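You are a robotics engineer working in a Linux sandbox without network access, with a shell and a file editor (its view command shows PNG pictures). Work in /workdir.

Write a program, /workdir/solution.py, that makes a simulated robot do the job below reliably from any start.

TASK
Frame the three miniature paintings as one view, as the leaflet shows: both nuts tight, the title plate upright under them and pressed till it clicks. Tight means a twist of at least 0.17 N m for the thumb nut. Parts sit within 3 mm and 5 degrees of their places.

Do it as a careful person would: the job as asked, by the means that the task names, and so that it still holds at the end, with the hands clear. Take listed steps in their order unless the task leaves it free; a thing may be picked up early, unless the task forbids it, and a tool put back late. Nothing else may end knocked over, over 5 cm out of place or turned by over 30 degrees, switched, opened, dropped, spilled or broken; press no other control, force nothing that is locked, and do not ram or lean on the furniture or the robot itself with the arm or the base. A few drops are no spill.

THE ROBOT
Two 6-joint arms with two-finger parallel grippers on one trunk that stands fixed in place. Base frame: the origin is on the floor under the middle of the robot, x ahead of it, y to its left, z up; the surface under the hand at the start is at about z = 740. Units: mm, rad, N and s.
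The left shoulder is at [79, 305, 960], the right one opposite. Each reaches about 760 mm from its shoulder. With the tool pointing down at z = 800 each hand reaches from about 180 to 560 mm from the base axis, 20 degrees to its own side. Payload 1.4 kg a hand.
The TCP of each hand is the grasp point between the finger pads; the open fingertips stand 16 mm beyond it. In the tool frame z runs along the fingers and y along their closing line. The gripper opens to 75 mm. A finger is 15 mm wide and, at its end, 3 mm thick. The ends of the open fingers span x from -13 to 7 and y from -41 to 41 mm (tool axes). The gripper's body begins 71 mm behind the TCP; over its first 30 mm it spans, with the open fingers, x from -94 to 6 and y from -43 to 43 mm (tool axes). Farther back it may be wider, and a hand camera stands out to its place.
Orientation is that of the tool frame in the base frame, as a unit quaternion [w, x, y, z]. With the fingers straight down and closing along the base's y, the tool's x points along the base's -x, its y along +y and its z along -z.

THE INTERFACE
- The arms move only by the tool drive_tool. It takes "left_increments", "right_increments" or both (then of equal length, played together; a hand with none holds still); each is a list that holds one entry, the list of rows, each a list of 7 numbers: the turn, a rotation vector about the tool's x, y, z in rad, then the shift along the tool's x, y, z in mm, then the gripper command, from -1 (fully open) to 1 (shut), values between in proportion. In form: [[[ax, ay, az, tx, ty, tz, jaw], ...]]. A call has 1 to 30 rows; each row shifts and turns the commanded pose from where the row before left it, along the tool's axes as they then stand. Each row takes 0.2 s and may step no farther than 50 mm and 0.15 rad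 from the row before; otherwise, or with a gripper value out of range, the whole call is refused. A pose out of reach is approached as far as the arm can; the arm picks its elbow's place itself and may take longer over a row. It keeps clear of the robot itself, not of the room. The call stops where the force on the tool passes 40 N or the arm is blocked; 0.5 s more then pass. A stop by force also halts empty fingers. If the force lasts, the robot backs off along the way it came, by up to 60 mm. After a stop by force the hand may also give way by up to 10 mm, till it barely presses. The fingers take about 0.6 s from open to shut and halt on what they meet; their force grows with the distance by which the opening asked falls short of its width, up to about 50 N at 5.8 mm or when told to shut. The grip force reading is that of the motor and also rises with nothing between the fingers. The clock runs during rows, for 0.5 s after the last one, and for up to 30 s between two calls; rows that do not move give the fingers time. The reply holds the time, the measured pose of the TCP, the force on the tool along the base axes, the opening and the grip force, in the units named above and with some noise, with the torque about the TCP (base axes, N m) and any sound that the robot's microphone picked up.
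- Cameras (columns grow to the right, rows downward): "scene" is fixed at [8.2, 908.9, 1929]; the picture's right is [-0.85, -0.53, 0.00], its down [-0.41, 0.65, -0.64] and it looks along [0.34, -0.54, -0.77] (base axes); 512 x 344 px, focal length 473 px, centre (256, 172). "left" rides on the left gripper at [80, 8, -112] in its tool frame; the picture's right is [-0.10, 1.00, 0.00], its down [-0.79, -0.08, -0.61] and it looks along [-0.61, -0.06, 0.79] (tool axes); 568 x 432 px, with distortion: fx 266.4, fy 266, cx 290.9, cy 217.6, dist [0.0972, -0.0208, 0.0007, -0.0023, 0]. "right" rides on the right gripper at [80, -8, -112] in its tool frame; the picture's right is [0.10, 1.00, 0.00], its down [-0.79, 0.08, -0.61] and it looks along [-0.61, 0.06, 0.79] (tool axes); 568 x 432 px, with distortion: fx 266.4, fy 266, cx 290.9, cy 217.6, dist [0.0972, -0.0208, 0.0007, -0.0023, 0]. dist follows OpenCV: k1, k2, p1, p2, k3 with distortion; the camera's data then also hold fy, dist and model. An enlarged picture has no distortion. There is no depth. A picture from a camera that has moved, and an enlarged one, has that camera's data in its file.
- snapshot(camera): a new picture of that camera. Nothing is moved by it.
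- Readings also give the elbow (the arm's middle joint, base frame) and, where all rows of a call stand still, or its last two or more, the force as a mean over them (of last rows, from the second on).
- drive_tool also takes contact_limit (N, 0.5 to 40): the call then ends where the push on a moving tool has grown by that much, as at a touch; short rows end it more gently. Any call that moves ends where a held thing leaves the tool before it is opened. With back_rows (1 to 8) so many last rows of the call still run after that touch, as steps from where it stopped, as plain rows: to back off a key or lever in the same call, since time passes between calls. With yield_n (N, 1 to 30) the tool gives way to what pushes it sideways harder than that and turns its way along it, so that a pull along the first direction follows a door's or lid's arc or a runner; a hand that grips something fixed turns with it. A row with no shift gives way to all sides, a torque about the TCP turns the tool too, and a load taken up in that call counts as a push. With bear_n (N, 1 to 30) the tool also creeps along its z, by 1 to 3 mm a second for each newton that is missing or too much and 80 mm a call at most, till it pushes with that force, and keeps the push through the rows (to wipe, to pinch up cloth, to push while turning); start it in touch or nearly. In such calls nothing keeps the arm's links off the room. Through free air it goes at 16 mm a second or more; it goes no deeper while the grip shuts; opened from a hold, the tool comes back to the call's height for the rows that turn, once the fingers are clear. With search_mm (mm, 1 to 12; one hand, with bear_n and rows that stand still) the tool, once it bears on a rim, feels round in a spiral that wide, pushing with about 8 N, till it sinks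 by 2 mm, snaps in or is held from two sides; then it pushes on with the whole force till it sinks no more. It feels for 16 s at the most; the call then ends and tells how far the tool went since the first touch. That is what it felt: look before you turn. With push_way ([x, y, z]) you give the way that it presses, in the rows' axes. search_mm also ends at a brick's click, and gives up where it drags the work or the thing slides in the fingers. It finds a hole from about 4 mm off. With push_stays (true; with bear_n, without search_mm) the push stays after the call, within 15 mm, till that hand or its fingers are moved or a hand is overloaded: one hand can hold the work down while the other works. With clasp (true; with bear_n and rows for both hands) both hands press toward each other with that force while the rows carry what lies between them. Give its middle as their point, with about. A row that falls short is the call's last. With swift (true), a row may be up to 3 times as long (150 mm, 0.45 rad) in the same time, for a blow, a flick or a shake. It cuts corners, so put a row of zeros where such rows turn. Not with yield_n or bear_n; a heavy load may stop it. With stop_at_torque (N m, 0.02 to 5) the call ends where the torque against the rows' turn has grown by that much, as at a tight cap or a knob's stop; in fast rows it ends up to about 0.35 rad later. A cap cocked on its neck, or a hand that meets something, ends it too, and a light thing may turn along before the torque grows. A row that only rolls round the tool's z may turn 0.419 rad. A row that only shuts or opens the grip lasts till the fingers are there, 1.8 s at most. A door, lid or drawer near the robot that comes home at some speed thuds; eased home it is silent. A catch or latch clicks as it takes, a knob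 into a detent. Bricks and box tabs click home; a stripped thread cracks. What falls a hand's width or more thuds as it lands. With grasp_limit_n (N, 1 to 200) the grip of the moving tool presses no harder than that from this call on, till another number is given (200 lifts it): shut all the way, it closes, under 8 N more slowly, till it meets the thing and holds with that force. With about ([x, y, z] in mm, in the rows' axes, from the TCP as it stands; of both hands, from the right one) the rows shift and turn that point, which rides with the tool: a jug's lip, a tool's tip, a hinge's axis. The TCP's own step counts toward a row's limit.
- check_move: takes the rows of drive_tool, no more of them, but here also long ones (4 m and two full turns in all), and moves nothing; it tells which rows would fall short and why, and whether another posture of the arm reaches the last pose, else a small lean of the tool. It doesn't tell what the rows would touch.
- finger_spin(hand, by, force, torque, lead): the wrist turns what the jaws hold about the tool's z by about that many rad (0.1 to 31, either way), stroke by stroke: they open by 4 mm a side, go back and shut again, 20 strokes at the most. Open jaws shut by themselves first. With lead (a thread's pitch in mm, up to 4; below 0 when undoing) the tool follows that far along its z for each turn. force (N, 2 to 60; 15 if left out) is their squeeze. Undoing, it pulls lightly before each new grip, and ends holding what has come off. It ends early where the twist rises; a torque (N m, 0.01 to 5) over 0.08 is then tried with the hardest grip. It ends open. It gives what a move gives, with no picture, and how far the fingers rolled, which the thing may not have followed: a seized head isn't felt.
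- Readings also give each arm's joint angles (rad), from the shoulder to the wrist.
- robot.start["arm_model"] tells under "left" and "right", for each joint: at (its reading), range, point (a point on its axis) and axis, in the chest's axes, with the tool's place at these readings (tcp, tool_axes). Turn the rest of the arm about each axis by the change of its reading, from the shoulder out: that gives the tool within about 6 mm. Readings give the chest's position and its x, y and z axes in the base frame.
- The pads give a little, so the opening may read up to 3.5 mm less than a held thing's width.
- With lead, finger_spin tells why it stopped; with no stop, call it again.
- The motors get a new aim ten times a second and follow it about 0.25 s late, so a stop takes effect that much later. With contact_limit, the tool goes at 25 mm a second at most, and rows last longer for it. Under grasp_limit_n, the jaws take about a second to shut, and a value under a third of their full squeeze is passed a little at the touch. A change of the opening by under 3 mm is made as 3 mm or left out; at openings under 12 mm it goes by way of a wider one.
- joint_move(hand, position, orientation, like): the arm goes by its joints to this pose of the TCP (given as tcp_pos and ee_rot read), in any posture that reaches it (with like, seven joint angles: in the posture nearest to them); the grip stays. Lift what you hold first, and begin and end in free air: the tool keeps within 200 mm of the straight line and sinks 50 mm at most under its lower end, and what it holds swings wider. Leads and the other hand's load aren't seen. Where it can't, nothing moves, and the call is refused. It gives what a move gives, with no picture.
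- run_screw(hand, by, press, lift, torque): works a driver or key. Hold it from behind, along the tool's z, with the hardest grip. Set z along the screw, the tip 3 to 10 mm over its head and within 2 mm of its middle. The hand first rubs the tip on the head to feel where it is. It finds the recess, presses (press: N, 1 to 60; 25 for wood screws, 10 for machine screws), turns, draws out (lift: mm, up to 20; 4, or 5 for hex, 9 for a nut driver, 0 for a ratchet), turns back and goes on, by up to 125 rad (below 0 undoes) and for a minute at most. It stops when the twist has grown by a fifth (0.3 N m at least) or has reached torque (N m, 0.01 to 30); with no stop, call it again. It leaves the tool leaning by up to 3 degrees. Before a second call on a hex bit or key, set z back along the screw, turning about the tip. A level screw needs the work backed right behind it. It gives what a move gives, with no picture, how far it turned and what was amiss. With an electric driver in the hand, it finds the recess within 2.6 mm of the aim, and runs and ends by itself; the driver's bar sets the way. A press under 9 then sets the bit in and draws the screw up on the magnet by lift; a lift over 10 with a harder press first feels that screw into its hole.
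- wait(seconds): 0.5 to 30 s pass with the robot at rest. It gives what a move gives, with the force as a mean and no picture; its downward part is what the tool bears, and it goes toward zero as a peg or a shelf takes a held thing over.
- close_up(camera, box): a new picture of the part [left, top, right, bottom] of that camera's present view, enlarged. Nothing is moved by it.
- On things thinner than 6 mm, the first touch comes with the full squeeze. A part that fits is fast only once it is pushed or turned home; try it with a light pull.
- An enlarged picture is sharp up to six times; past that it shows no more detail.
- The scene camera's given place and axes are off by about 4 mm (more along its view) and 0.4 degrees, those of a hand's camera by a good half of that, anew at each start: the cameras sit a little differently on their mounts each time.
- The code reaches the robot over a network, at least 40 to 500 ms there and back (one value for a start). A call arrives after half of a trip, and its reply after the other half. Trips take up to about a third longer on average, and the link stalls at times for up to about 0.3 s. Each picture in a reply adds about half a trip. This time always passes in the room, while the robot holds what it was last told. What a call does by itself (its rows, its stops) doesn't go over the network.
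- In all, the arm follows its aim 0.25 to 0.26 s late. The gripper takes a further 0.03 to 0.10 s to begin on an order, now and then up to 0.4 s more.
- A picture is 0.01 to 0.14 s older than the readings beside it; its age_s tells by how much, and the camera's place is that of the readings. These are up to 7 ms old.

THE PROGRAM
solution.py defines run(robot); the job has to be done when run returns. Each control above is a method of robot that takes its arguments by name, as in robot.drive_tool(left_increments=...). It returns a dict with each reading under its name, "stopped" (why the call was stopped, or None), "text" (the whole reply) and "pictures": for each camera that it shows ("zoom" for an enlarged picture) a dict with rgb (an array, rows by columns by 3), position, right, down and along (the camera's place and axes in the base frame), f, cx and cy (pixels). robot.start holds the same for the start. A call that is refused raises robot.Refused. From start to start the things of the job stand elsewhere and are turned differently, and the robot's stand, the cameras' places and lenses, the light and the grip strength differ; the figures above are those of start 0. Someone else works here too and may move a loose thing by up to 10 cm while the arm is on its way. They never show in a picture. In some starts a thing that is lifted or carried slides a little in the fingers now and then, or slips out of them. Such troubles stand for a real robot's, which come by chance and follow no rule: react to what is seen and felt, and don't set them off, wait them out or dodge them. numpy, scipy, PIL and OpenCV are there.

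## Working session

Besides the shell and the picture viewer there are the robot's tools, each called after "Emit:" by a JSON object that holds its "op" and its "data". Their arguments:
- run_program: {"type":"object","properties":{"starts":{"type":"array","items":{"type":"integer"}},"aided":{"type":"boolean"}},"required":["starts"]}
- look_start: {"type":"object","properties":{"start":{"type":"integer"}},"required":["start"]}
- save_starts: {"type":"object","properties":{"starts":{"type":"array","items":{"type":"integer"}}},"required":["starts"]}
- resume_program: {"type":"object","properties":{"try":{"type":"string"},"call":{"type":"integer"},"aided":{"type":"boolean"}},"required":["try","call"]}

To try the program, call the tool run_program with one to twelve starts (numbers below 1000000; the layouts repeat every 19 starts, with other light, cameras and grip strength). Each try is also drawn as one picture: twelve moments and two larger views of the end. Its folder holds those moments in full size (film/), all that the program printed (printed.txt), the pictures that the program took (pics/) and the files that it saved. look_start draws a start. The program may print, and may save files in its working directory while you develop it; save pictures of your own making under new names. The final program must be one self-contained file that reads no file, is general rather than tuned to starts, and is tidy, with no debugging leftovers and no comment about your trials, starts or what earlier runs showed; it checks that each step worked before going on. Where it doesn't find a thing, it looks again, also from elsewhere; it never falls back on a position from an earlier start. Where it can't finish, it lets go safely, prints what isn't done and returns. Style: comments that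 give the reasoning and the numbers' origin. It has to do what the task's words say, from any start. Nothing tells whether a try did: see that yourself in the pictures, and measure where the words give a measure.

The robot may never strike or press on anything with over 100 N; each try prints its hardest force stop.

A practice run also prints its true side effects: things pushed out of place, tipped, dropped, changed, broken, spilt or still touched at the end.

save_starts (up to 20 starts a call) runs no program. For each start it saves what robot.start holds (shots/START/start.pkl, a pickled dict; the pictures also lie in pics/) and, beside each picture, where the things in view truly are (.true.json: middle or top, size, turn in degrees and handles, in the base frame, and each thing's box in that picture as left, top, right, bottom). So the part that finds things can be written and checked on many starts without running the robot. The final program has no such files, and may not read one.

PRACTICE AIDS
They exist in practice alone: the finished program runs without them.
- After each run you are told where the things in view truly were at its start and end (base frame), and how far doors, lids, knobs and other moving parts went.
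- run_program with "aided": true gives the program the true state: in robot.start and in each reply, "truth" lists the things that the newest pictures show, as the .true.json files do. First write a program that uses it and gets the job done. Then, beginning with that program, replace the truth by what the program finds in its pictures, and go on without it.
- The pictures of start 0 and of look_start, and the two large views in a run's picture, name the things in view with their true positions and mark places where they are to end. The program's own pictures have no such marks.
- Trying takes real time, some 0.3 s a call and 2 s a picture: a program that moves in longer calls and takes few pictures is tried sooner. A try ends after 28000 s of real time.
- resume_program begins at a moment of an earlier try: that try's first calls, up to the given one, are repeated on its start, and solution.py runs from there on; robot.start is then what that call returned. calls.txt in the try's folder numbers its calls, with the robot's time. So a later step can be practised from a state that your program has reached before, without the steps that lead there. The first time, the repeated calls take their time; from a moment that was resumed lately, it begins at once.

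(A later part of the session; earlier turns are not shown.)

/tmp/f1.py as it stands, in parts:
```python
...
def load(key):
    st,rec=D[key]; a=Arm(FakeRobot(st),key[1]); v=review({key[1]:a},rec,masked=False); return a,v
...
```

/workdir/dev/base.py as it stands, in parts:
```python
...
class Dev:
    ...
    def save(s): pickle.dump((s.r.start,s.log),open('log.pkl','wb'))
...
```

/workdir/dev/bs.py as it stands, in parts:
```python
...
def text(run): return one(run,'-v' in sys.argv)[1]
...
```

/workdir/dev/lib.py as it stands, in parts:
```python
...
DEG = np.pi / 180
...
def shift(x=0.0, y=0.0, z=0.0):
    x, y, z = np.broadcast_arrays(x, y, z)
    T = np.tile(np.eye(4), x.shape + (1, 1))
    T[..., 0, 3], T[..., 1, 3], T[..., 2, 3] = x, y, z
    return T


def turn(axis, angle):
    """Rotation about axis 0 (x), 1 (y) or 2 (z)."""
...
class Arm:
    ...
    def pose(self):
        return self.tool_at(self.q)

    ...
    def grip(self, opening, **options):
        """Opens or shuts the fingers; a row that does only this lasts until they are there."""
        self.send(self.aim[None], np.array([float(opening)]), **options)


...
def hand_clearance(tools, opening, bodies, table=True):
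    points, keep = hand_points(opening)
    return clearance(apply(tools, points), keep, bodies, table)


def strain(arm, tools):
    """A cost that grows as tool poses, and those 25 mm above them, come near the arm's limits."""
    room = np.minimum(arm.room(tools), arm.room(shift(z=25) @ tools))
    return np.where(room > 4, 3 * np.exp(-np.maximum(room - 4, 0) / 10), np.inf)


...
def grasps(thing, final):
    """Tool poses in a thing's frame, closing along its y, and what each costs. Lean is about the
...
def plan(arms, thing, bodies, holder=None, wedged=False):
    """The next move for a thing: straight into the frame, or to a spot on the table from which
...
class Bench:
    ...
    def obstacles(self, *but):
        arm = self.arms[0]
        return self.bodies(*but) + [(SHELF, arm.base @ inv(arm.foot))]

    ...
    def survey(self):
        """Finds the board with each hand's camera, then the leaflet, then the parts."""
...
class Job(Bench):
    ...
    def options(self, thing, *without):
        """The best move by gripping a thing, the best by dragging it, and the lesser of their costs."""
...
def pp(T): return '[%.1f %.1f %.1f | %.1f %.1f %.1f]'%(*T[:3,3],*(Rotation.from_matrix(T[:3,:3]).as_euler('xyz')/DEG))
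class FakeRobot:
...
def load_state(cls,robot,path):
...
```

View /workdir/runs/048_start1026/film.png

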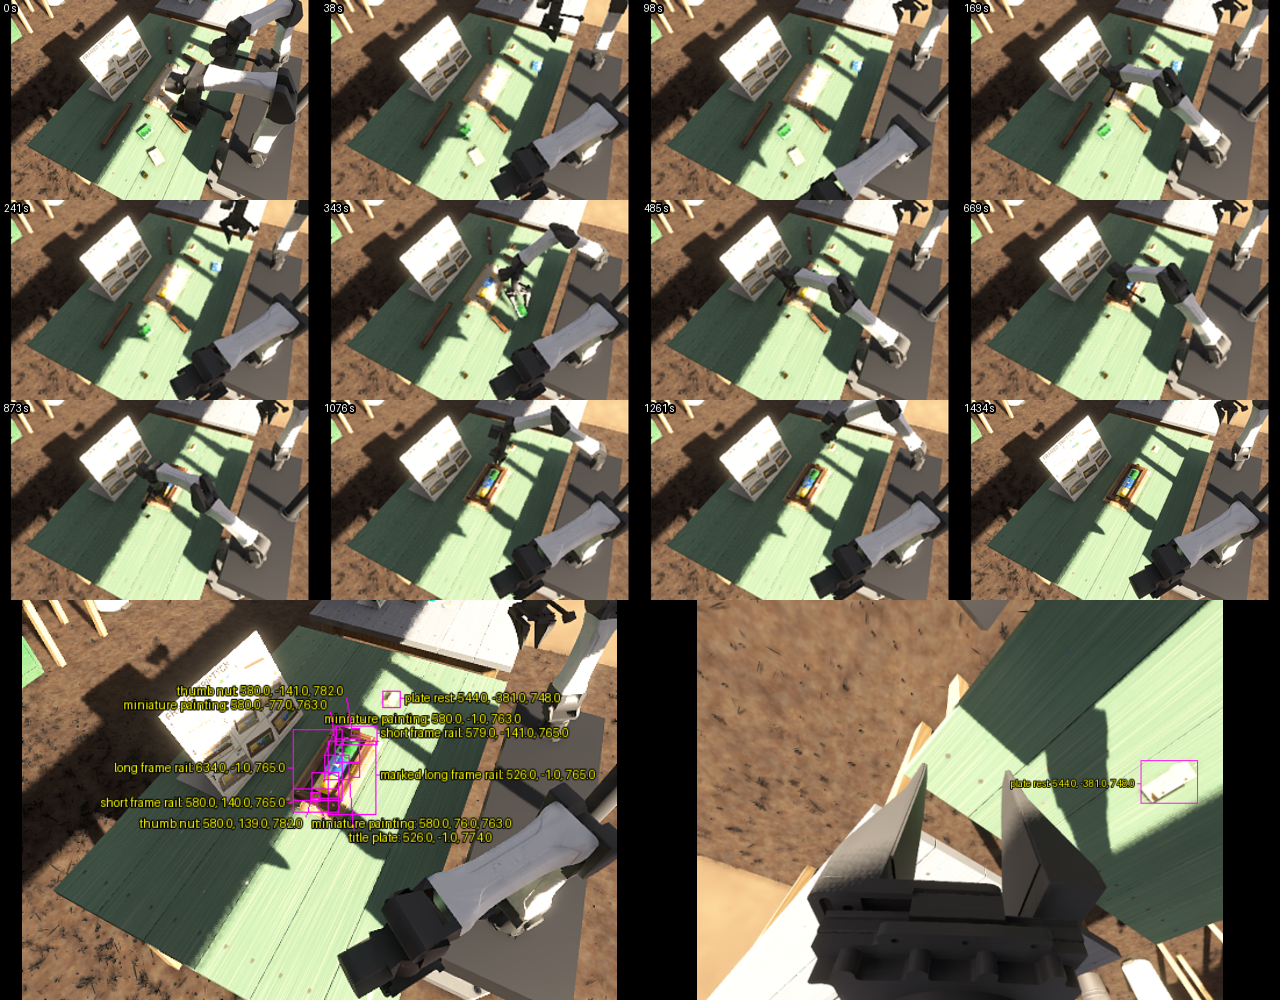

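Emit:
{"op": "run_program", "data": {"starts": [1039,1040,1041,1042,1043,1044,1045,1046,1047,1048,1049,1050]}}

```text
start 1039: the program ran to its end; ended at 477 s after 233 calls; force stops 0; side effects: none; picture: runs/051_start1039/film.png
truly, at the start (base frame, mm): miniature painting middle [487.0, 291.0, 748.0], turned -164.0 degrees; miniature painting middle [280.0, -267.0, 748.0], turned -52.0 degrees; miniature painting middle [229.0, 33.0, 748.0], turned -125.0 degrees; marked long frame rail middle [553.0, -666.0, 750.0], turned -78.0 degrees; long frame rail middle [586.0, 124.0, 750.0], turned -85.0 degrees; short frame rail middle [514.0, 74.0, 750.0], turned -84.0 degrees; short frame rail middle [289.0, -550.0, 750.0], turned -120.0 degrees; thumb nut middle [348.0, -154.0, 747.0], turned 23.0 degrees; thumb nut middle [384.0, 24.0, 747.0], turned -121.0 degrees; title plate middle [427.0, -492.0, 755.0], turned -93.0 degrees; backing board middle [480.0, -200.0, 767.0], turned -90.0 degrees; plate rest middle [427.0, -492.0, 748.0], turned -93.0 degrees
truly, at the end (base frame, mm): miniature painting middle [480.0, -124.0, 763.0], turned -90.0 degrees; miniature painting middle [480.0, -200.0, 763.0], turned -90.0 degrees; miniature painting middle [223.0, 89.0, 748.0], turned -100.0 degrees; marked long frame rail middle [553.0, -666.0, 750.0], turned -78.0 degrees; long frame rail middle [586.0, 124.0, 750.0], turned -85.0 degrees; short frame rail middle [514.0, 74.0, 750.0], turned -84.0 degrees; short frame rail middle [289.0, -550.0, 750.0], turned -120.0 degrees; thumb nut middle [348.0, -154.0, 747.0], turned 23.0 degrees; thumb nut middle [384.0, 24.0, 747.0], turned -121.0 degrees; title plate middle [427.0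, -492.0, 755.0], turned -93.0 degrees; plate rest middle [427.0, -492.0, 748.0], turned -93.0 degrees
Setback: the green painting cannot be gripped where it lies.
Setback: the green painting cannot be gripped where it lies.
Setback: the green painting cannot be gripped where it lies.
Setback: the green painting cannot be gripped where it lies.
Setback: the green painting cannot be gripped where it lies.
Setback: the green painting cannot be gripped where it lies.
Setback: the green painting cannot be gripped where it lies.
Setback: the green painting cannot be gripped where it lies.
Setback: the green painting cannot be gripped where it lies.
Setback: the green painting cannot be gripped where it lies.
Not done: green painting, plain rail, marked rail, left rail, right rail, left nut, right nut, plate (the green painting cannot be gripped where it lies).

start 1040: the program ran to its end; ended at 1255 s after 654 calls; force stops 0; side effects: none; picture: runs/051_start1040/film.png
truly, at the start (base frame, mm): miniature painting middle [567.0, 374.0, 748.0], turned 163.0 degrees; miniature painting middle [517.0, -219.0, 748.0], turned -153.0 degrees; miniature painting middle [380.0, -80.0, 748.0], turned -151.0 degrees; marked long frame rail middle [702.0, -406.0, 750.0], turned 84.0 degrees; long frame rail middle [713.0, 401.0, 750.0], turned 121.0 degrees; short frame rail middle [674.0, 4.0, 750.0], turned 87.0 degrees; short frame rail middle [328.0, -254.0, 750.0], turned 70.0 degrees; thumb nut middle [388.0, 169.0, 747.0], turned -34.0 degrees; thumb nut middle [535.0, 237.0, 747.0], turned 33.0 degrees; title plate middle [488.0, -317.0, 755.0], turned -107.0 degrees; plate rest middle [488.0, -317.0, 748.0], turned -107.0 degrees; backing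 board middle [530.0, 0.0, 767.0], turned -90.0 degrees
truly, at the end (base frame, mm): miniature painting middle [529.0, 76.0, 763.0], turned -90.0 degrees; miniature painting middle [529.0, 0.0, 763.0], turned -90.0 degrees; miniature painting middle [529.0, -76.0, 763.0], turned -90.0 degrees; marked long frame rail middle [476.0, -1.0, 765.0], turned -90.0 degrees; long frame rail middle [584.0, -1.0, 765.0], turned 90.0 degrees; short frame rail middle [530.0, 140.0, 765.0], turned 0.0 degrees; short frame rail middle [529.0, -141.0, 765.0], turned 0.0 degrees; thumb nut middle [530.0, -140.0, 782.0], turned -4.0 degrees; thumb nut middle [530.0, 140.0, 782.0], turned -167.0 degrees; title plate middle [476.0, -1.0, 774.0], turned -89.0 degrees; plate rest middle [484.0, -317.0, 748.0], turned -107.0 degrees
Setback: the yellow painting cannot be gripped where it lies.
Done.

start 1041: the program ran to its end; ended at 1279 s after 591 calls; force stops 0; side effects: none; picture: runs/051_start1041/film.png
truly, at the start (base frame, mm): miniature painting middle [373.0, 78.0, 748.0], turned -53.0 degrees; miniature painting middle [518.0, -558.0, 748.0], turned -18.0 degrees; miniature painting middle [360.0, 210.0, 748.0], turned 71.0 degrees; marked long frame rail middle [596.0, -537.0, 750.0], turned -90.0 degrees; long frame rail middle [527.0, 268.0, 750.0], turned 90.0 degrees; short frame rail middle [250.0, 11.0, 750.0], turned -136.0 degrees; short frame rail middle [296.0, -461.0, 750.0], turned 146.0 degrees; thumb nut middle [461.0, 32.0, 747.0], turned -99.0 degrees; thumb nut middle [474.0, 211.0, 747.0], turned -16.0 degrees; title plate middle [473.0, -446.0, 755.0], turned -95.0 degrees; backing board middle [480.0, -200.0, 767.0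], turned -90.0 degrees
truly, at the end (base frame, mm): miniature painting middle [479.0, -125.0, 763.0], turned -90.0 degrees; miniature painting middle [479.0, -201.0, 763.0], turned -90.0 degrees; miniature painting middle [479.0, -277.0, 763.0], turned -90.0 degrees; marked long frame rail middle [425.0, -201.0, 765.0], turned 90.0 degrees; long frame rail middle [533.0, -201.0, 765.0], turned 90.0 degrees; short frame rail middle [479.0, -60.0, 765.0], turned 0.0 degrees; short frame rail middle [479.0, -341.0, 765.0], turned 180.0 degrees; thumb nut middle [479.0, -341.0, 782.0], turned -58.0 degrees; thumb nut middle [480.0, -61.0, 782.0], turned 45.0 degrees; title plate middle [425.0, -201.0, 774.0], turned -90.0 degrees; plate rest middle [467.0, -446.0, 748.0], turned -96.0 degrees
Done.

start 1042: the program ran to its end; ended at 1336 s after 616 calls; force stops 0; side effects: none; picture: runs/051_start1042/film.png
truly, at the start (base frame, mm): miniature painting middle [358.0, 162.0, 748.0], turned -121.0 degrees; miniature painting middle [382.0, -380.0, 748.0], turned 141.0 degrees; miniature painting middle [282.0, -40.0, 748.0], turned -125.0 degrees; marked long frame rail middle [590.0, -591.0, 750.0], turned -86.0 degrees; long frame rail middle [699.0, 207.0, 750.0], turned -80.0 degrees; short frame rail middle [462.0, 105.0, 750.0], turned -55.0 degrees; short frame rail middle [310.0, -265.0, 750.0], turned -90.0 degrees; thumb nut middle [464.0, 221.0, 747.0], turned -92.0 degrees; thumb nut middle [562.0, 200.0, 747.0], turned 173.0 degrees; title plate middle [482.0, -412.0, 755.0], turned -99.0 degrees; backing board middle [480.0, -150.0, 767.0], turned -90.0 degrees; plate rest middle [482.0, -412.0, 748.0], turned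 -99.0 degrees; leaflet middle [733.0, -187.0, 873.0], turned -99.0 degrees
truly, at the end (base frame, mm): miniature painting middle [480.0, -74.0, 763.0], turned -90.0 degrees; miniature painting middle [480.0, -150.0, 763.0], turned -90.0 degrees; marked long frame rail middle [426.0, -149.0, 765.0], turned 90.0 degrees; long frame rail middle [534.0, -150.0, 765.0], turned -90.0 degrees; short frame rail middle [480.0, -10.0, 765.0], turned 0.0 degrees; short frame rail middle [479.0, -290.0, 765.0], turned 180.0 degrees; thumb nut middle [480.0, -10.0, 782.0], turned -23.0 degrees; thumb nut middle [480.0, -290.0, 782.0], turned 163.0 degrees; title plate middle [426.0, -149.0, 774.0], turned -90.0 degrees; plate rest middle [477.0, -411.0, 748.0], turned -99.0 degrees
Done.

start 1043: the program ran to its end; ended at 1074 s after 591 calls; force stops 0; side effects: none; picture: runs/051_start1043/film.png
truly, at the start (base frame, mm): miniature painting middle [530.0, 231.0, 748.0], turned 144.0 degrees; miniature painting middle [704.0, -375.0, 748.0], turned -145.0 degrees; miniature painting middle [728.0, 360.0, 748.0], turned 178.0 degrees; marked long frame rail middle [545.0, -342.0, 750.0], turned -101.0 degrees; long frame rail middle [535.0, 457.0, 750.0], turned -92.0 degrees; short frame rail middle [384.0, 240.0, 750.0], turned 27.0 degrees; short frame rail middle [312.0, -275.0, 750.0], turned -82.0 degrees; thumb nut middle [467.0, 328.0, 747.0], turned 87.0 degrees; thumb nut middle [419.0, 402.0, 747.0], turned -41.0 degrees; title plate middle [455.0, -307.0, 755.0], turned -97.0 degrees; backing board middle [480.0, 0.0, 767.0], turned -90.0 degrees; plate rest middle [455.0, -307.0, 748.0], turned -97.0 degrees
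truly, at the end (base frame, mm): miniature painting middle [479.0, 76.0, 763.0], turned -90.0 degrees; miniature painting middle [479.0, 0.0, 763.0], turned -90.0 degrees; miniature painting middle [479.0, -76.0, 763.0], turned -90.0 degrees; marked long frame rail middle [425.0, 0.0, 765.0], turned -90.0 degrees; long frame rail middle [533.0, 0.0, 765.0], turned 90.0 degrees; short frame rail middle [480.0, 140.0, 765.0], turned 0.0 degrees; short frame rail middle [480.0, -140.0, 765.0], turned 0.0 degrees; thumb nut middle [480.0, -140.0, 782.0], turned 103.0 degrees; thumb nut middle [480.0, 140.0, 782.0], turned 83.0 degrees; title plate middle [425.0, 0.0, 774.0], turned -90.0 degrees; plate rest middle [451.0, -306.0, 748.0], turned -97.0 degrees
Done.

start 1044: the program ran to its end; ended at 1182 s after 561 calls; force stops 0; side effects: none; picture: runs/051_start1044/film.png
truly, at the start (base frame, mm): miniature painting middle [464.0, 267.0, 748.0], turned 30.0 degrees; miniature painting middle [306.0, -228.0, 748.0], turned 70.0 degrees; miniature painting middle [661.0, 181.0, 748.0], turned 100.0 degrees; marked long frame rail middle [573.0, -570.0, 750.0], turned -3.0 degrees; long frame rail middle [572.0, 292.0, 750.0], turned -78.0 degrees; short frame rail middle [321.0, 106.0, 750.0], turned -63.0 degrees; short frame rail middle [248.0, -396.0, 750.0], turned -83.0 degrees; thumb nut middle [539.0, 97.0, 747.0], turned 159.0 degrees; thumb nut middle [749.0, 261.0, 747.0], turned 83.0 degrees; title plate middle [529.0, -401.0, 755.0], turned -72.0 degrees; plate rest middle [529.0, -401.0, 748.0], turned -72.0 degrees; backing board middle [480.0, -100.0, 767.0], turned -90.0 degrees
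truly, at the end (base frame, mm): miniature painting middle [479.0, -25.0, 763.0], turned -90.0 degrees; miniature painting middle [479.0, -101.0, 763.0], turned -90.0 degrees; miniature painting middle [479.0, -177.0, 763.0], turned -90.0 degrees; marked long frame rail middle [425.0, -101.0, 765.0], turned 90.0 degrees; long frame rail middle [533.0, -101.0, 765.0], turned -90.0 degrees; short frame rail middle [480.0, 39.0, 765.0], turned 0.0 degrees; short frame rail middle [479.0, -241.0, 765.0], turned 0.0 degrees; thumb nut middle [479.0, -241.0, 782.0], turned -159.0 degrees; thumb nut middle [480.0, 39.0, 782.0], turned 105.0 degrees; title plate middle [425.0, -101.0, 774.0], turned -91.0 degrees; plate rest middle [522.0, -402.0, 748.0], turned -72.0 degrees
Done.

start 1045: the program ran to its end; ended at 1300 s after 632 calls; force stops 0; side effects: none; picture: runs/051_start1045/film.png
truly, at the start (base frame, mm): miniature painting middle [445.0, 426.0, 748.0], turned -34.0 degrees; miniature painting middle [363.0, -283.0, 748.0], turned 96.0 degrees; miniature painting middle [550.0, 333.0, 748.0], turned 69.0 degrees; marked long frame rail middle [751.0, -395.0, 750.0], turned 118.0 degrees; long frame rail middle [709.0, 356.0, 750.0], turned 92.0 degrees; short frame rail middle [418.0, 218.0, 750.0], turned -27.0 degrees; short frame rail middle [534.0, -269.0, 750.0], turned -13.0 degrees; thumb nut middle [583.0, 247.0, 747.0], turned 166.0 degrees; thumb nut middle [449.0, 526.0, 747.0], turned -96.0 degrees; title plate middle [570.0, -381.0, 755.0], turned -92.0 degrees; plate rest middle [570.0, -381.0, 748.0], turned -92.0 degrees
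truly, at the end (base frame, mm): miniature painting middle [580.0, 76.0, 763.0], turned -90.0 degrees; miniature painting middle [580.0, 0.0, 763.0], turned -91.0 degrees; miniature painting middle [580.0, -76.0, 763.0], turned -90.0 degrees; marked long frame rail middle [526.0, 0.0, 765.0], turned -90.0 degrees; long frame rail middle [634.0, 0.0, 765.0], turned -90.0 degrees; short frame rail middle [580.0, 140.0, 765.0], turned 0.0 degrees; short frame rail middle [580.0, -140.0, 765.0], turned 0.0 degrees; thumb nut middle [580.0, -140.0, 782.0], turned 118.0 degrees; thumb nut middle [580.0, 140.0, 782.0], turned -79.0 degrees; title plate middle [526.0, 0.0, 774.0], turned -90.0 degrees; plate rest middle [545.0, -381.0, 748.0], turned -94.0 degrees
Done.

start 1046: the program ran to its end; ended at 1215 s after 621 calls; force stops 1, the hardest at 40 N; side effects: none; picture: runs/051_start1046/film.png
truly, at the start (base frame, mm): miniature painting middle [496.0, 177.0, 748.0], turned 128.0 degrees; miniature painting middle [329.0, -387.0, 748.0], turned -122.0 degrees; miniature painting middle [286.0, 35.0, 748.0], turned 93.0 degrees; marked long frame rail middle [636.0, -600.0, 750.0], turned 165.0 degrees; long frame rail middle [581.0, 272.0, 750.0], turned 92.0 degrees; short frame rail middle [784.0, 187.0, 750.0], turned 116.0 degrees; short frame rail middle [702.0, -459.0, 750.0], turned -129.0 degrees; thumb nut middle [462.0, 382.0, 747.0], turned -116.0 degrees; thumb nut middle [563.0, 66.0, 747.0], turned -12.0 degrees; title plate middle [511.0, -467.0, 755.0], turned -85.0 degrees; backing board middle [480.0, -150.0, 767.0], turned -90.0 degrees; plate rest middle [511.0, -467.0, 748.0], turned -85.0 degrees
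truly, at the end (base frame, mm): miniature painting middle [479.0, -74.0, 763.0], turned -90.0 degrees; miniature painting middle [479.0, -150.0, 763.0], turned -90.0 degrees; miniature painting middle [480.0, -226.0, 763.0], turned -90.0 degrees; marked long frame rail middle [425.0, -150.0, 765.0], turned -90.0 degrees; long frame rail middle [534.0, -150.0, 765.0], turned 90.0 degrees; short frame rail middle [479.0, -10.0, 765.0], turned -180.0 degrees; short frame rail middle [479.0, -291.0, 765.0], turned 180.0 degrees; thumb nut middle [480.0, -10.0, 782.0], turned -85.0 degrees; thumb nut middle [479.0, -290.0, 782.0], turned 46.0 degrees; title plate middle [425.0, -150.0, 774.0], turned -90.0 degrees; plate rest middle [506.0, -467.0, 748.0], turned -85.0 degrees
Setback: the left nut does not lie right.
Done.

start 1047: the program ran to its end; ended at 1194 s after 604 calls; force stops 0; side effects: none; picture: runs/051_start1047/film.png
truly, at the start (base frame, mm): miniature painting middle [481.0, 230.0, 748.0], turned 11.0 degrees; miniature painting middle [700.0, -247.0, 748.0], turned 114.0 degrees; miniature painting middle [320.0, 52.0, 748.0], turned -130.0 degrees; marked long frame rail middle [763.0, -480.0, 750.0], turned -93.0 degrees; long frame rail middle [734.0, 266.0, 750.0], turned -42.0 degrees; short frame rail middle [560.0, 195.0, 750.0], turned -100.0 degrees; short frame rail middle [446.0, -357.0, 750.0], turned 2.0 degrees; thumb nut middle [583.0, 370.0, 747.0], turned -173.0 degrees; title plate middle [355.0, -464.0, 755.0], turned -67.0 degrees; plate rest middle [355.0, -464.0, 748.0], turned -67.0 degrees; backing board middle [530.0, -100.0, 767.0], turned -90.0 degrees
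truly, at the end (base frame, mm): miniature painting middle [530.0, -24.0, 763.0], turned -90.0 degrees; miniature painting middle [530.0, -101.0, 763.0], turned -90.0 degrees; miniature painting middle [530.0, -177.0, 763.0], turned -90.0 degrees; marked long frame rail middle [476.0, -100.0, 765.0], turned 90.0 degrees; long frame rail middle [584.0, -101.0, 765.0], turned -90.0 degrees; short frame rail middle [531.0, 40.0, 765.0], turned 0.0 degrees; short frame rail middle [529.0, -241.0, 765.0], turned 0.0 degrees; thumb nut middle [530.0, 40.0, 782.0], turned -177.0 degrees; thumb nut middle [529.0, -240.0, 782.0], turned -134.0 degrees; title plate middle [476.0, -100.0, 774.0], turned -91.0 degrees; plate rest middle [352.0, -462.0, 748.0], turned -69.0 degrees
Done.

start 1048: the program ran to its end; ended at 1130 s after 602 calls; force stops 0; side effects: none; picture: runs/051_start1048/film.png
truly, at the start (base frame, mm): miniature painting middle [316.0, 83.0, 748.0], turned -46.0 degrees; miniature painting middle [261.0, -303.0, 748.0], turned 16.0 degrees; miniature painting middle [349.0, -44.0, 748.0], turned -142.0 degrees; marked long frame rail middle [705.0, -630.0, 750.0], turned -94.0 degrees; long frame rail middle [599.0, 240.0, 750.0], turned 81.0 degrees; short frame rail middle [760.0, 166.0, 750.0], turned -95.0 degrees; short frame rail middle [471.0, -496.0, 750.0], turned 155.0 degrees; thumb nut middle [480.0, 75.0, 747.0], turned 138.0 degrees; thumb nut middle [497.0, 147.0, 747.0], turned 106.0 degrees; title plate middle [348.0, -496.0, 755.0], turned -57.0 degrees; plate rest middle [348.0, -496.0, 748.0], turned -57.0 degrees; backing board middle [480.0, -200.0, 767.0], turned -90.0 degrees
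truly, at the end (base frame, mm): miniature painting middle [479.0, -125.0, 763.0], turned -90.0 degrees; miniature painting middle [479.0, -201.0, 763.0], turned -90.0 degrees; miniature painting middle [479.0, -277.0, 763.0], turned -90.0 degrees; marked long frame rail middle [425.0, -200.0, 765.0], turned 90.0 degrees; long frame rail middle [533.0, -200.0, 765.0], turned -90.0 degrees; short frame rail middle [479.0, -60.0, 765.0], turned 0.0 degrees; short frame rail middle [479.0, -341.0, 765.0], turned -180.0 degrees; thumb nut middle [479.0, -340.0, 782.0], turned 163.0 degrees; thumb nut middle [480.0, -60.0, 782.0], turned 162.0 degrees; title plate middle [425.0, -200.0, 774.0], turned -90.0 degrees; plate rest middle [344.0, -494.0, 748.0], turned -58.0 degrees
Done.

start 1049: the program ran to its end; ended at 1345 s after 679 calls; force stops 0; side effects: none; picture: runs/051_start1049/film.png
truly, at the start (base frame, mm): miniature painting middle [557.0, 217.0, 748.0], turned -175.0 degrees; miniature painting middle [400.0, -404.0, 748.0], turned -108.0 degrees; miniature painting middle [486.0, 53.0, 748.0], turned -2.0 degrees; marked long frame rail middle [756.0, -561.0, 750.0], turned -106.0 degrees; long frame rail middle [461.0, 297.0, 750.0], turned -174.0 degrees; short frame rail middle [310.0, 208.0, 750.0], turned 33.0 degrees; short frame rail middle [275.0, -400.0, 750.0], turned 52.0 degrees; thumb nut middle [584.0, 86.0, 747.0], turned 3.0 degrees; thumb nut middle [472.0, -5.0, 747.0], turned -85.0 degrees; title plate middle [513.0, -594.0, 755.0], turned -63.0 degrees; backing board middle [530.0, -200.0, 767.0], turned -90.0 degrees
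truly, at the end (base frame, mm): miniature painting middle [530.0, -124.0, 763.0], turned -90.0 degrees; miniature painting middle [530.0, -200.0, 763.0], turned -90.0 degrees; miniature painting middle [529.0, -277.0, 763.0], turned -90.0 degrees; marked long frame rail middle [476.0, -200.0, 765.0], turned 90.0 degrees; long frame rail middle [584.0, -200.0, 765.0], turned 90.0 degrees; short frame rail middle [530.0, -60.0, 765.0], turned 180.0 degrees; short frame rail middle [529.0, -340.0, 765.0], turned 0.0 degrees; thumb nut middle [531.0, -60.0, 782.0], turned 5.0 degrees; thumb nut middle [529.0, -340.0, 782.0], turned -79.0 degrees; title plate middle [476.0, -200.0, 774.0], turned -90.0 degrees; plate rest middle [509.0, -593.0, 748.0], turned -64.0 degrees
Done.

start 1050: the program ran to its end; ended at 1192 s after 637 calls; force stops 0; side effects: none; picture: runs/051_start1050/film.png
truly, at the start (base frame, mm): miniature painting middle [426.0, 232.0, 748.0], turned 179.0 degrees; miniature painting middle [400.0, -374.0, 748.0], turned -107.0 degrees; miniature painting middle [359.0, 361.0, 748.0], turned -173.0 degrees; marked long frame rail middle [765.0, -482.0, 750.0], turned -32.0 degrees; long frame rail middle [721.0, 393.0, 750.0], turned 176.0 degrees; short frame rail middle [521.0, 164.0, 750.0], turned -175.0 degrees; short frame rail middle [439.0, -289.0, 750.0], turned -10.0 degrees; thumb nut middle [750.0, 340.0, 747.0], turned 74.0 degrees; thumb nut middle [540.0, 329.0, 747.0], turned -103.0 degrees; title plate middle [507.0, -393.0, 755.0], turned -97.0 degrees; plate rest middle [507.0, -393.0, 748.0], turned -97.0 degrees; backing board middle [530.0, -100.0, 767.0], turned -90.0 degrees
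truly, at the end (base frame, mm): miniature painting middle [530.0, -25.0, 763.0], turned -90.0 degrees; miniature painting middle [530.0, -101.0, 763.0], turned -90.0 degrees; miniature painting middle [529.0, -177.0, 763.0], turned -90.0 degrees; marked long frame rail middle [476.0, -101.0, 765.0], turned 90.0 degrees; long frame rail middle [584.0, -101.0, 765.0], turned 90.0 degrees; short frame rail middle [530.0, 40.0, 765.0], turned 180.0 degrees; short frame rail middle [529.0, -241.0, 765.0], turned 0.0 degrees; thumb nut middle [530.0, 40.0, 782.0], turned 146.0 degrees; thumb nut middle [529.0, -240.0, 782.0], turned -165.0 degrees; title plate middle [476.0, -101.0, 774.0], turned -90.0 degrees; plate rest middle [504.0, -393.0, 748.0], turned -98.0 degrees
Setback: the right nut slipped out.
Done.
```

```bash
cd /workdir
for d in runs/*_start*; do s=${d##*start}; if [ $((s%19)) = 13 ] && ls $d/state/*survey.pkl >/dev/null 2>&1; then ls $d/state/*survey.pkl; fi; done | tail -3
cat > /tmp/g1.py <<'E'
import sys,time,glob,os; sys.path.insert(0,'/workdir/dev')
from lib import *
path=sorted(p for p in glob.glob('/workdir/runs/*/state/*survey.pkl') if int(p.split('_start')[1].split('/')[0])%19==13)[-1]
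os.chdir('/tmp'); b=load_state(Job,FakeRobot(None),path)
for n in 'yellow painting','blue painting': t=b.things[n]; t.pose=t.goal; t.placed=True
t=b.things['green painting']; print(path,pp(t.pose))
def at(x,y,yaw): return shift(-200-y,x-480)@turn(2,(yaw+90)*DEG)
if __name__=='__main__':
  for x,y,yaw in (229,33,-125),(223,89,-100),(228,89,-100),(218,89,-100),(223,89,-90),(223,60,-100),(235,89,-90):
    t.pose=at(x,y,yaw); m,p,e=b.options(t); w=plan(b.arms,t,b.obstacles(t),wedged=True)
    print(x,y,yaw,'take %.1f pull %.1f wedged %.1f'%(m.taking,p.cost,w.taking))
    for a in b.arms:
        G,c=grasps(t,False); T=t.pose@G; s=np.isfinite(strain(a,T))
        gap=np.min([hand_clearance(shift(z=z)@T,62,b.obstacles(t)[-1:],False) for z in (3,20)],0)
        print('  ',a.name,s.sum(),'best shelf gap %.1f'%gap[s].max(initial=-99))
E
./py /tmp/g1.py; cat > /tmp/n3.py <<'E'
import cv2,glob,numpy as np,os,json
p=np.array([226,60,748.]); ims=[]
for f in sorted(glob.glob('/workdir/runs/051_start1039/pics/*.json')):
    j=json.load(open(f))
    if 'position' not in j: continue
    d=p-j['position']; z=d@j['along']
    if z<40 or np.linalg.norm(d)>520: continue
    u=j['cx']+j['f']*(d@j['right'])/z; v=j['cy']+j['f']*(d@j['down'])/z
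    if 0<u<568 and 0<v<400:
        im=cv2.resize(cv2.imread(f.replace('.json','.png')),(426,324))
        cv2.putText(im,os.path.basename(f)[:-5],(4,314),0,.6,(0,0,255),2); ims.append(im)
print(len(ims)); ims=ims[:8]; ims+=[0*ims[0]]*(-len(ims)%4)
cv2.imwrite('/tmp/m.png',np.vstack([np.hstack(ims[i:i+4]) for i in range(0,len(ims),4)]))
E
./py /tmp/n3.py
```

```text
runs/037_start108/state/042_survey.pkl
runs/042_start203/state/042_survey.pkl
runs/045_start203/state/042_survey.pkl
/workdir/runs/045_start203/state/042_survey.pkl [-231.5 -249.4 -0.2 | 0.0 -0.0 -34.4]
229 33 -125 take 0.7 pull inf wedged 0.9
   left 721 best shelf gap 7.1
   right 368 best shelf gap -7.5
223 89 -100 take inf pull inf wedged inf
   left 520 best shelf gap -15.7
   right 322 best shelf gap -23.0
228 89 -100 take inf pull inf wedged inf
   left 529 best shelf gap -15.6
   right 321 best shelf gap -20.0
218 89 -100 take inf pull inf wedged inf
   left 514 best shelf gap -17.4
   right 324 best shelf gap -27.8
223 89 -90 take inf pull inf wedged inf
   left 439 best shelf gap -20.6
   right 328 best shelf gap -26.4
223 60 -100 take inf pull inf wedged inf
   left 462 best shelf gap -15.8
   right 349 best shelf gap -23.2
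235 89 -90 take inf pull inf wedged inf
   left 445 best shelf gap -15.7
   right 323 best shelf gap -18.6
43
```

View /tmp/m.png

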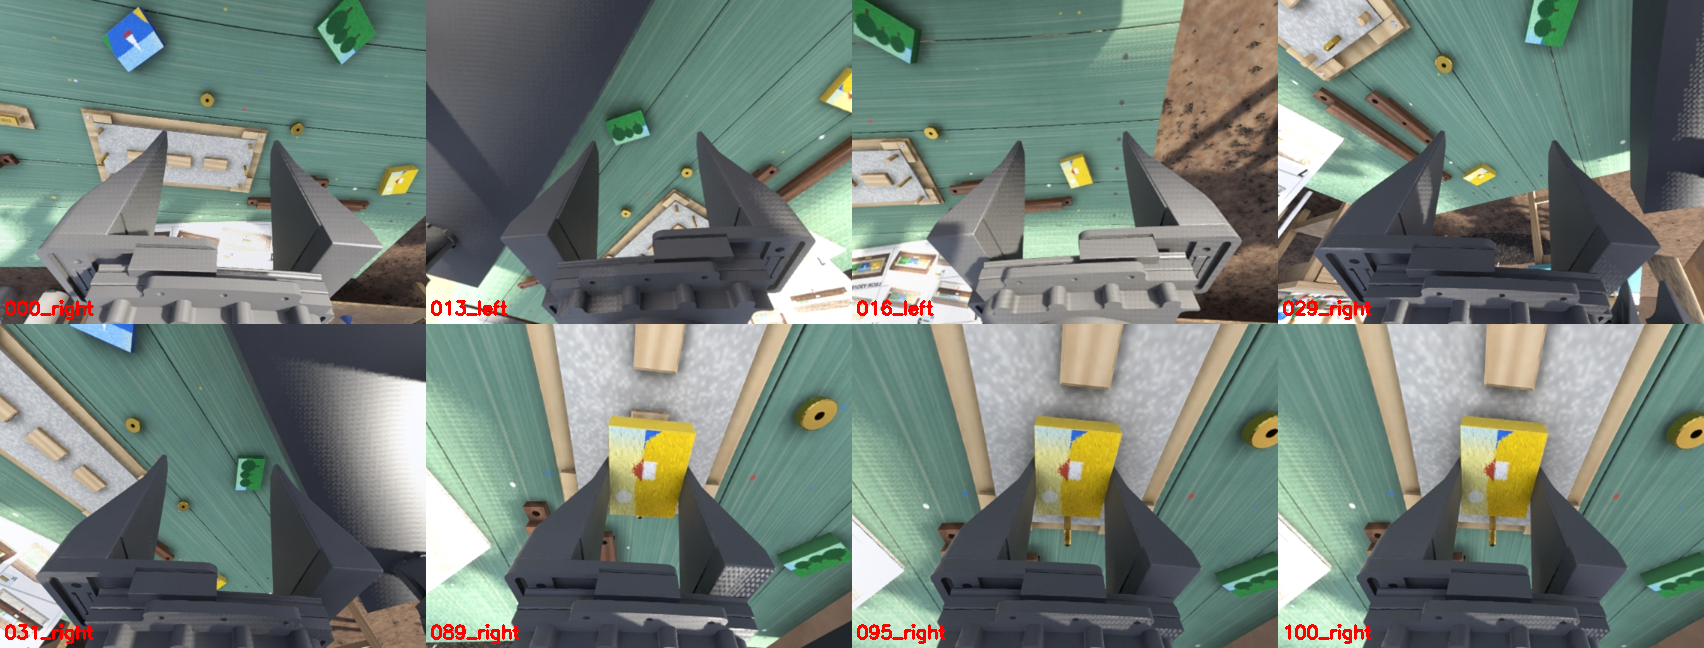

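```bash
cd /workdir && cmp solution.py bak/solution_051.py && echo same && python -c "import ast;ast.parse(open('solution.py').read());print('ok')" && wc -l solution.py && ls runs | tail -14 && ls runs/051_start1050 && grep -n -i -E "open\(|pickle|truth|np\.load|imwrite|start ?[0-9]{2,}" solution.py | head
```

```text
same
ok
2503 solution.py
049_start1031
050_start1031
051_start1039
051_start1040
051_start1041
051_start1042
051_start1043
051_start1044
051_start1045
051_start1046
051_start1047
051_start1048
051_start1049
051_start1050
calls.txt
film
film.png
pics
printed.txt
solution.py
619:# An arm, with a model of how its readings differ from the truth. The world frame is the
```

```bash
cd /workdir && ls runs/051_start1050/film | tail -4; ls runs/051_start1050/pics | tail -6; python - <<'E'
from PIL import Image
print(Image.open('runs/051_start1050/film.png').size)
E
for s in $(seq 1039 1050); do echo "== $s"; tail -n 4 runs/051_start$s/printed.txt; done
```

```text
08_758s.png
09_892s.png
10_1049s.png
11_1192s.png
675_right.json
675_right.png
678_right.json
678_right.png
680_right.json
680_right.png
(1280, 1000)
== 1039
Setback: the green painting cannot be gripped where it lies.
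Setback: the green painting cannot be gripped where it lies.
Setback: the green painting cannot be gripped where it lies.
Not done: green painting, plain rail, marked rail, left rail, right rail, left nut, right nut, plate (the green painting cannot be gripped where it lies).
== 1040
Setback: the yellow painting cannot be gripped where it lies.
Done.
== 1041
Done.
== 1042
Done.
== 1043
Done.
== 1044
Done.
== 1045
Done.
== 1046
Setback: the left nut does not lie right.
Done.
== 1047
Done.
== 1048
Done.
== 1049
Done.
== 1050
Setback: the right nut slipped out.
Done.
```

View /workdir/runs/051_start1050/film.png

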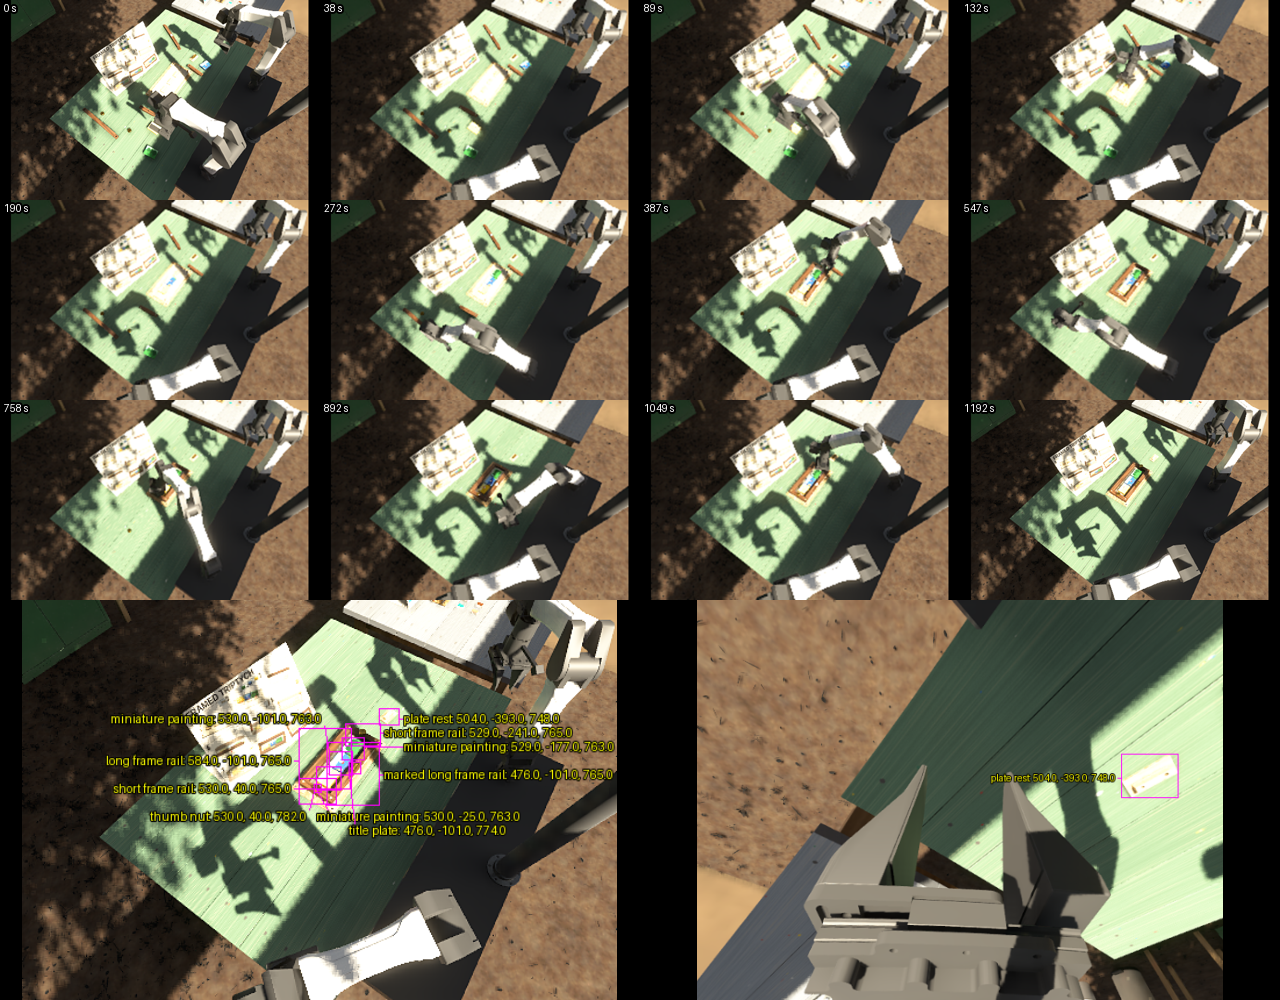

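```bash
cd /workdir && python - <<'E'
from PIL import Image, ImageDraw
import glob
tiles=[]
for s in range(1040,1051):
    fs=sorted(f for f in glob.glob(f'runs/051_start{s}/pics/*.png') if 'scene' not in f)
    fs.sort(key=lambda f:int(f.split('/')[-1].split('_')[0]))
    im=Image.open(fs[-1]).convert('RGB').resize((568,432))
    d=ImageDraw.Draw(im); d.rectangle([0,0,170,14],fill='black'); d.text((2,2),f'{s} '+fs[-1].split('/')[-1],fill='yellow')
    tiles.append(im)
for k,grp in enumerate((tiles[:6],tiles[6:])):
    M=Image.new('RGB',(568*3,432*2))
    for i,t in enumerate(grp): M.paste(t,((i%3)*568,(i//3)*432))
    M.save(f'/tmp/final_{k}.png')
E
```

```text
(no output)
```

View /tmp/final_0.png

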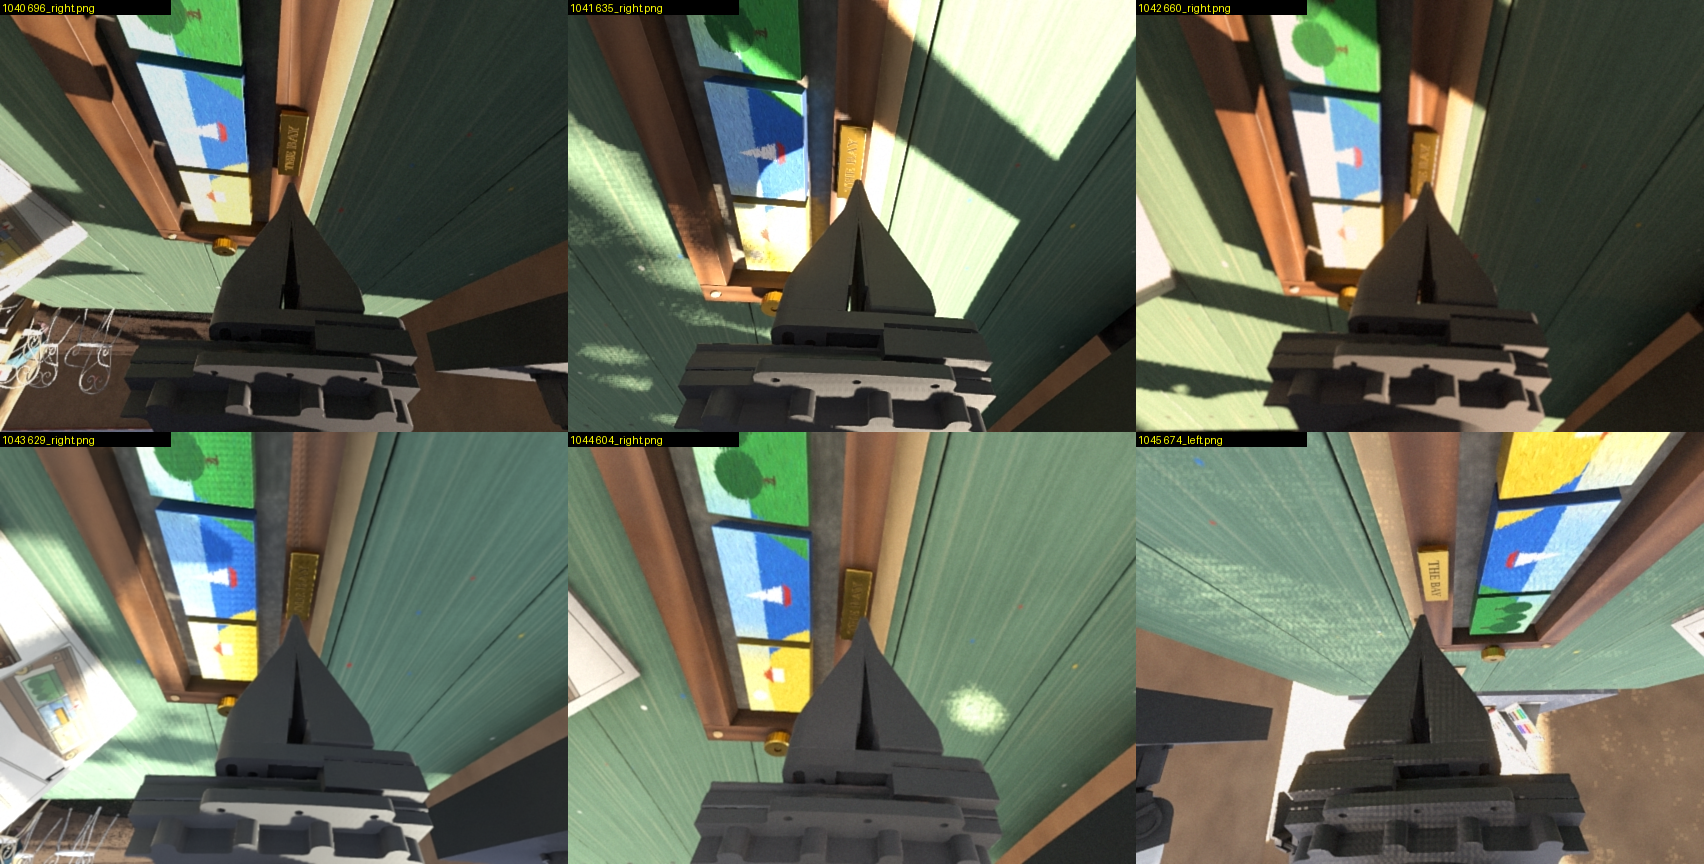

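View /tmp/final_1.png

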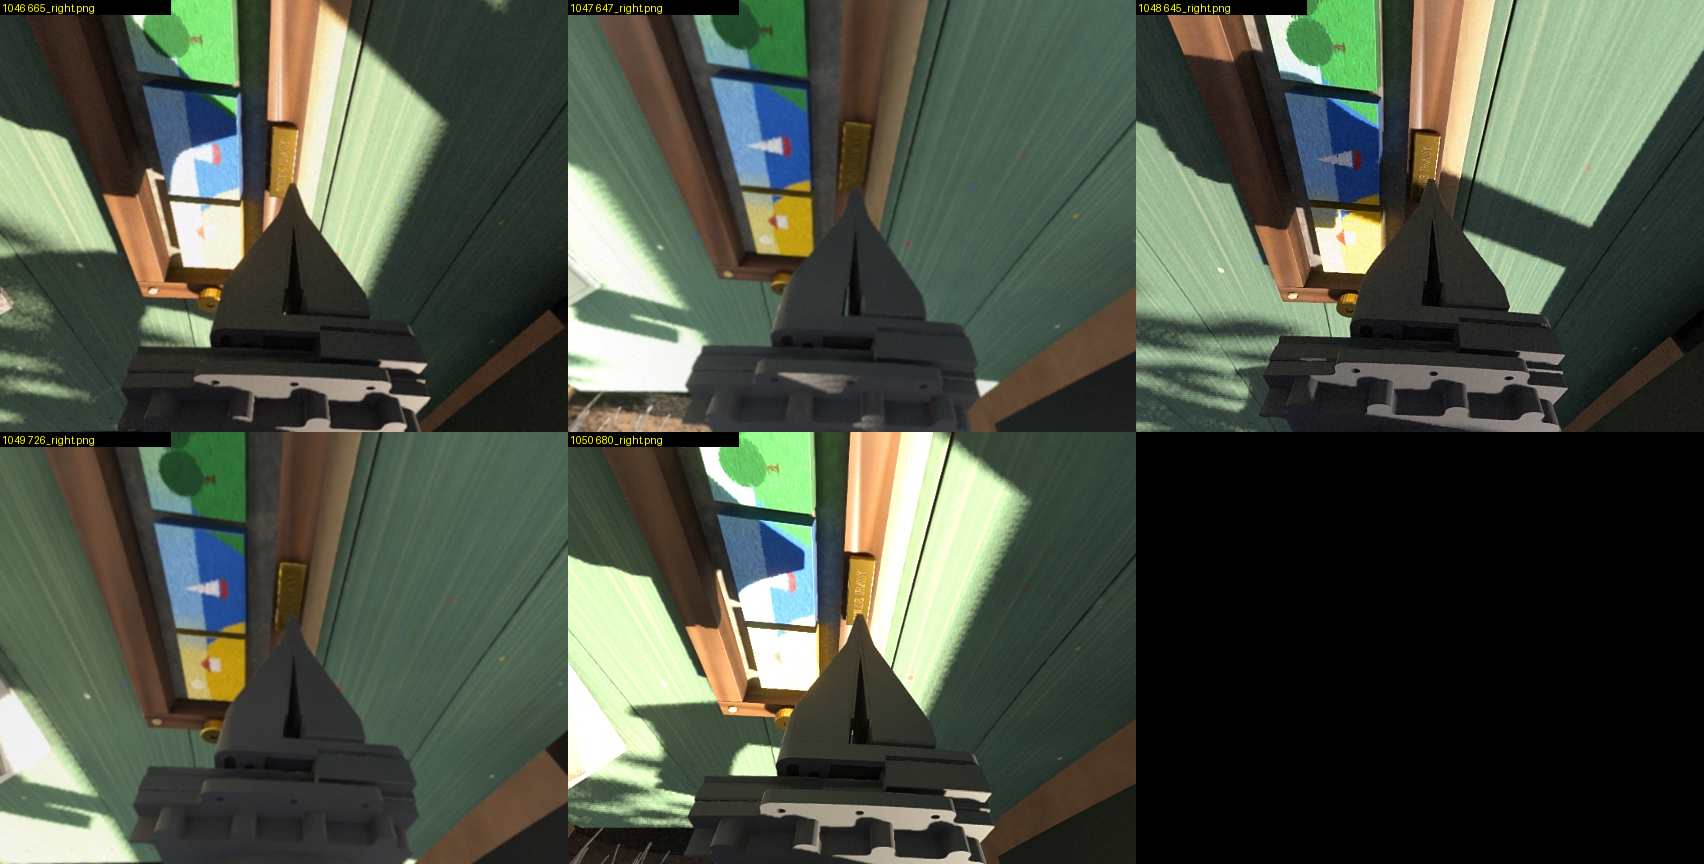

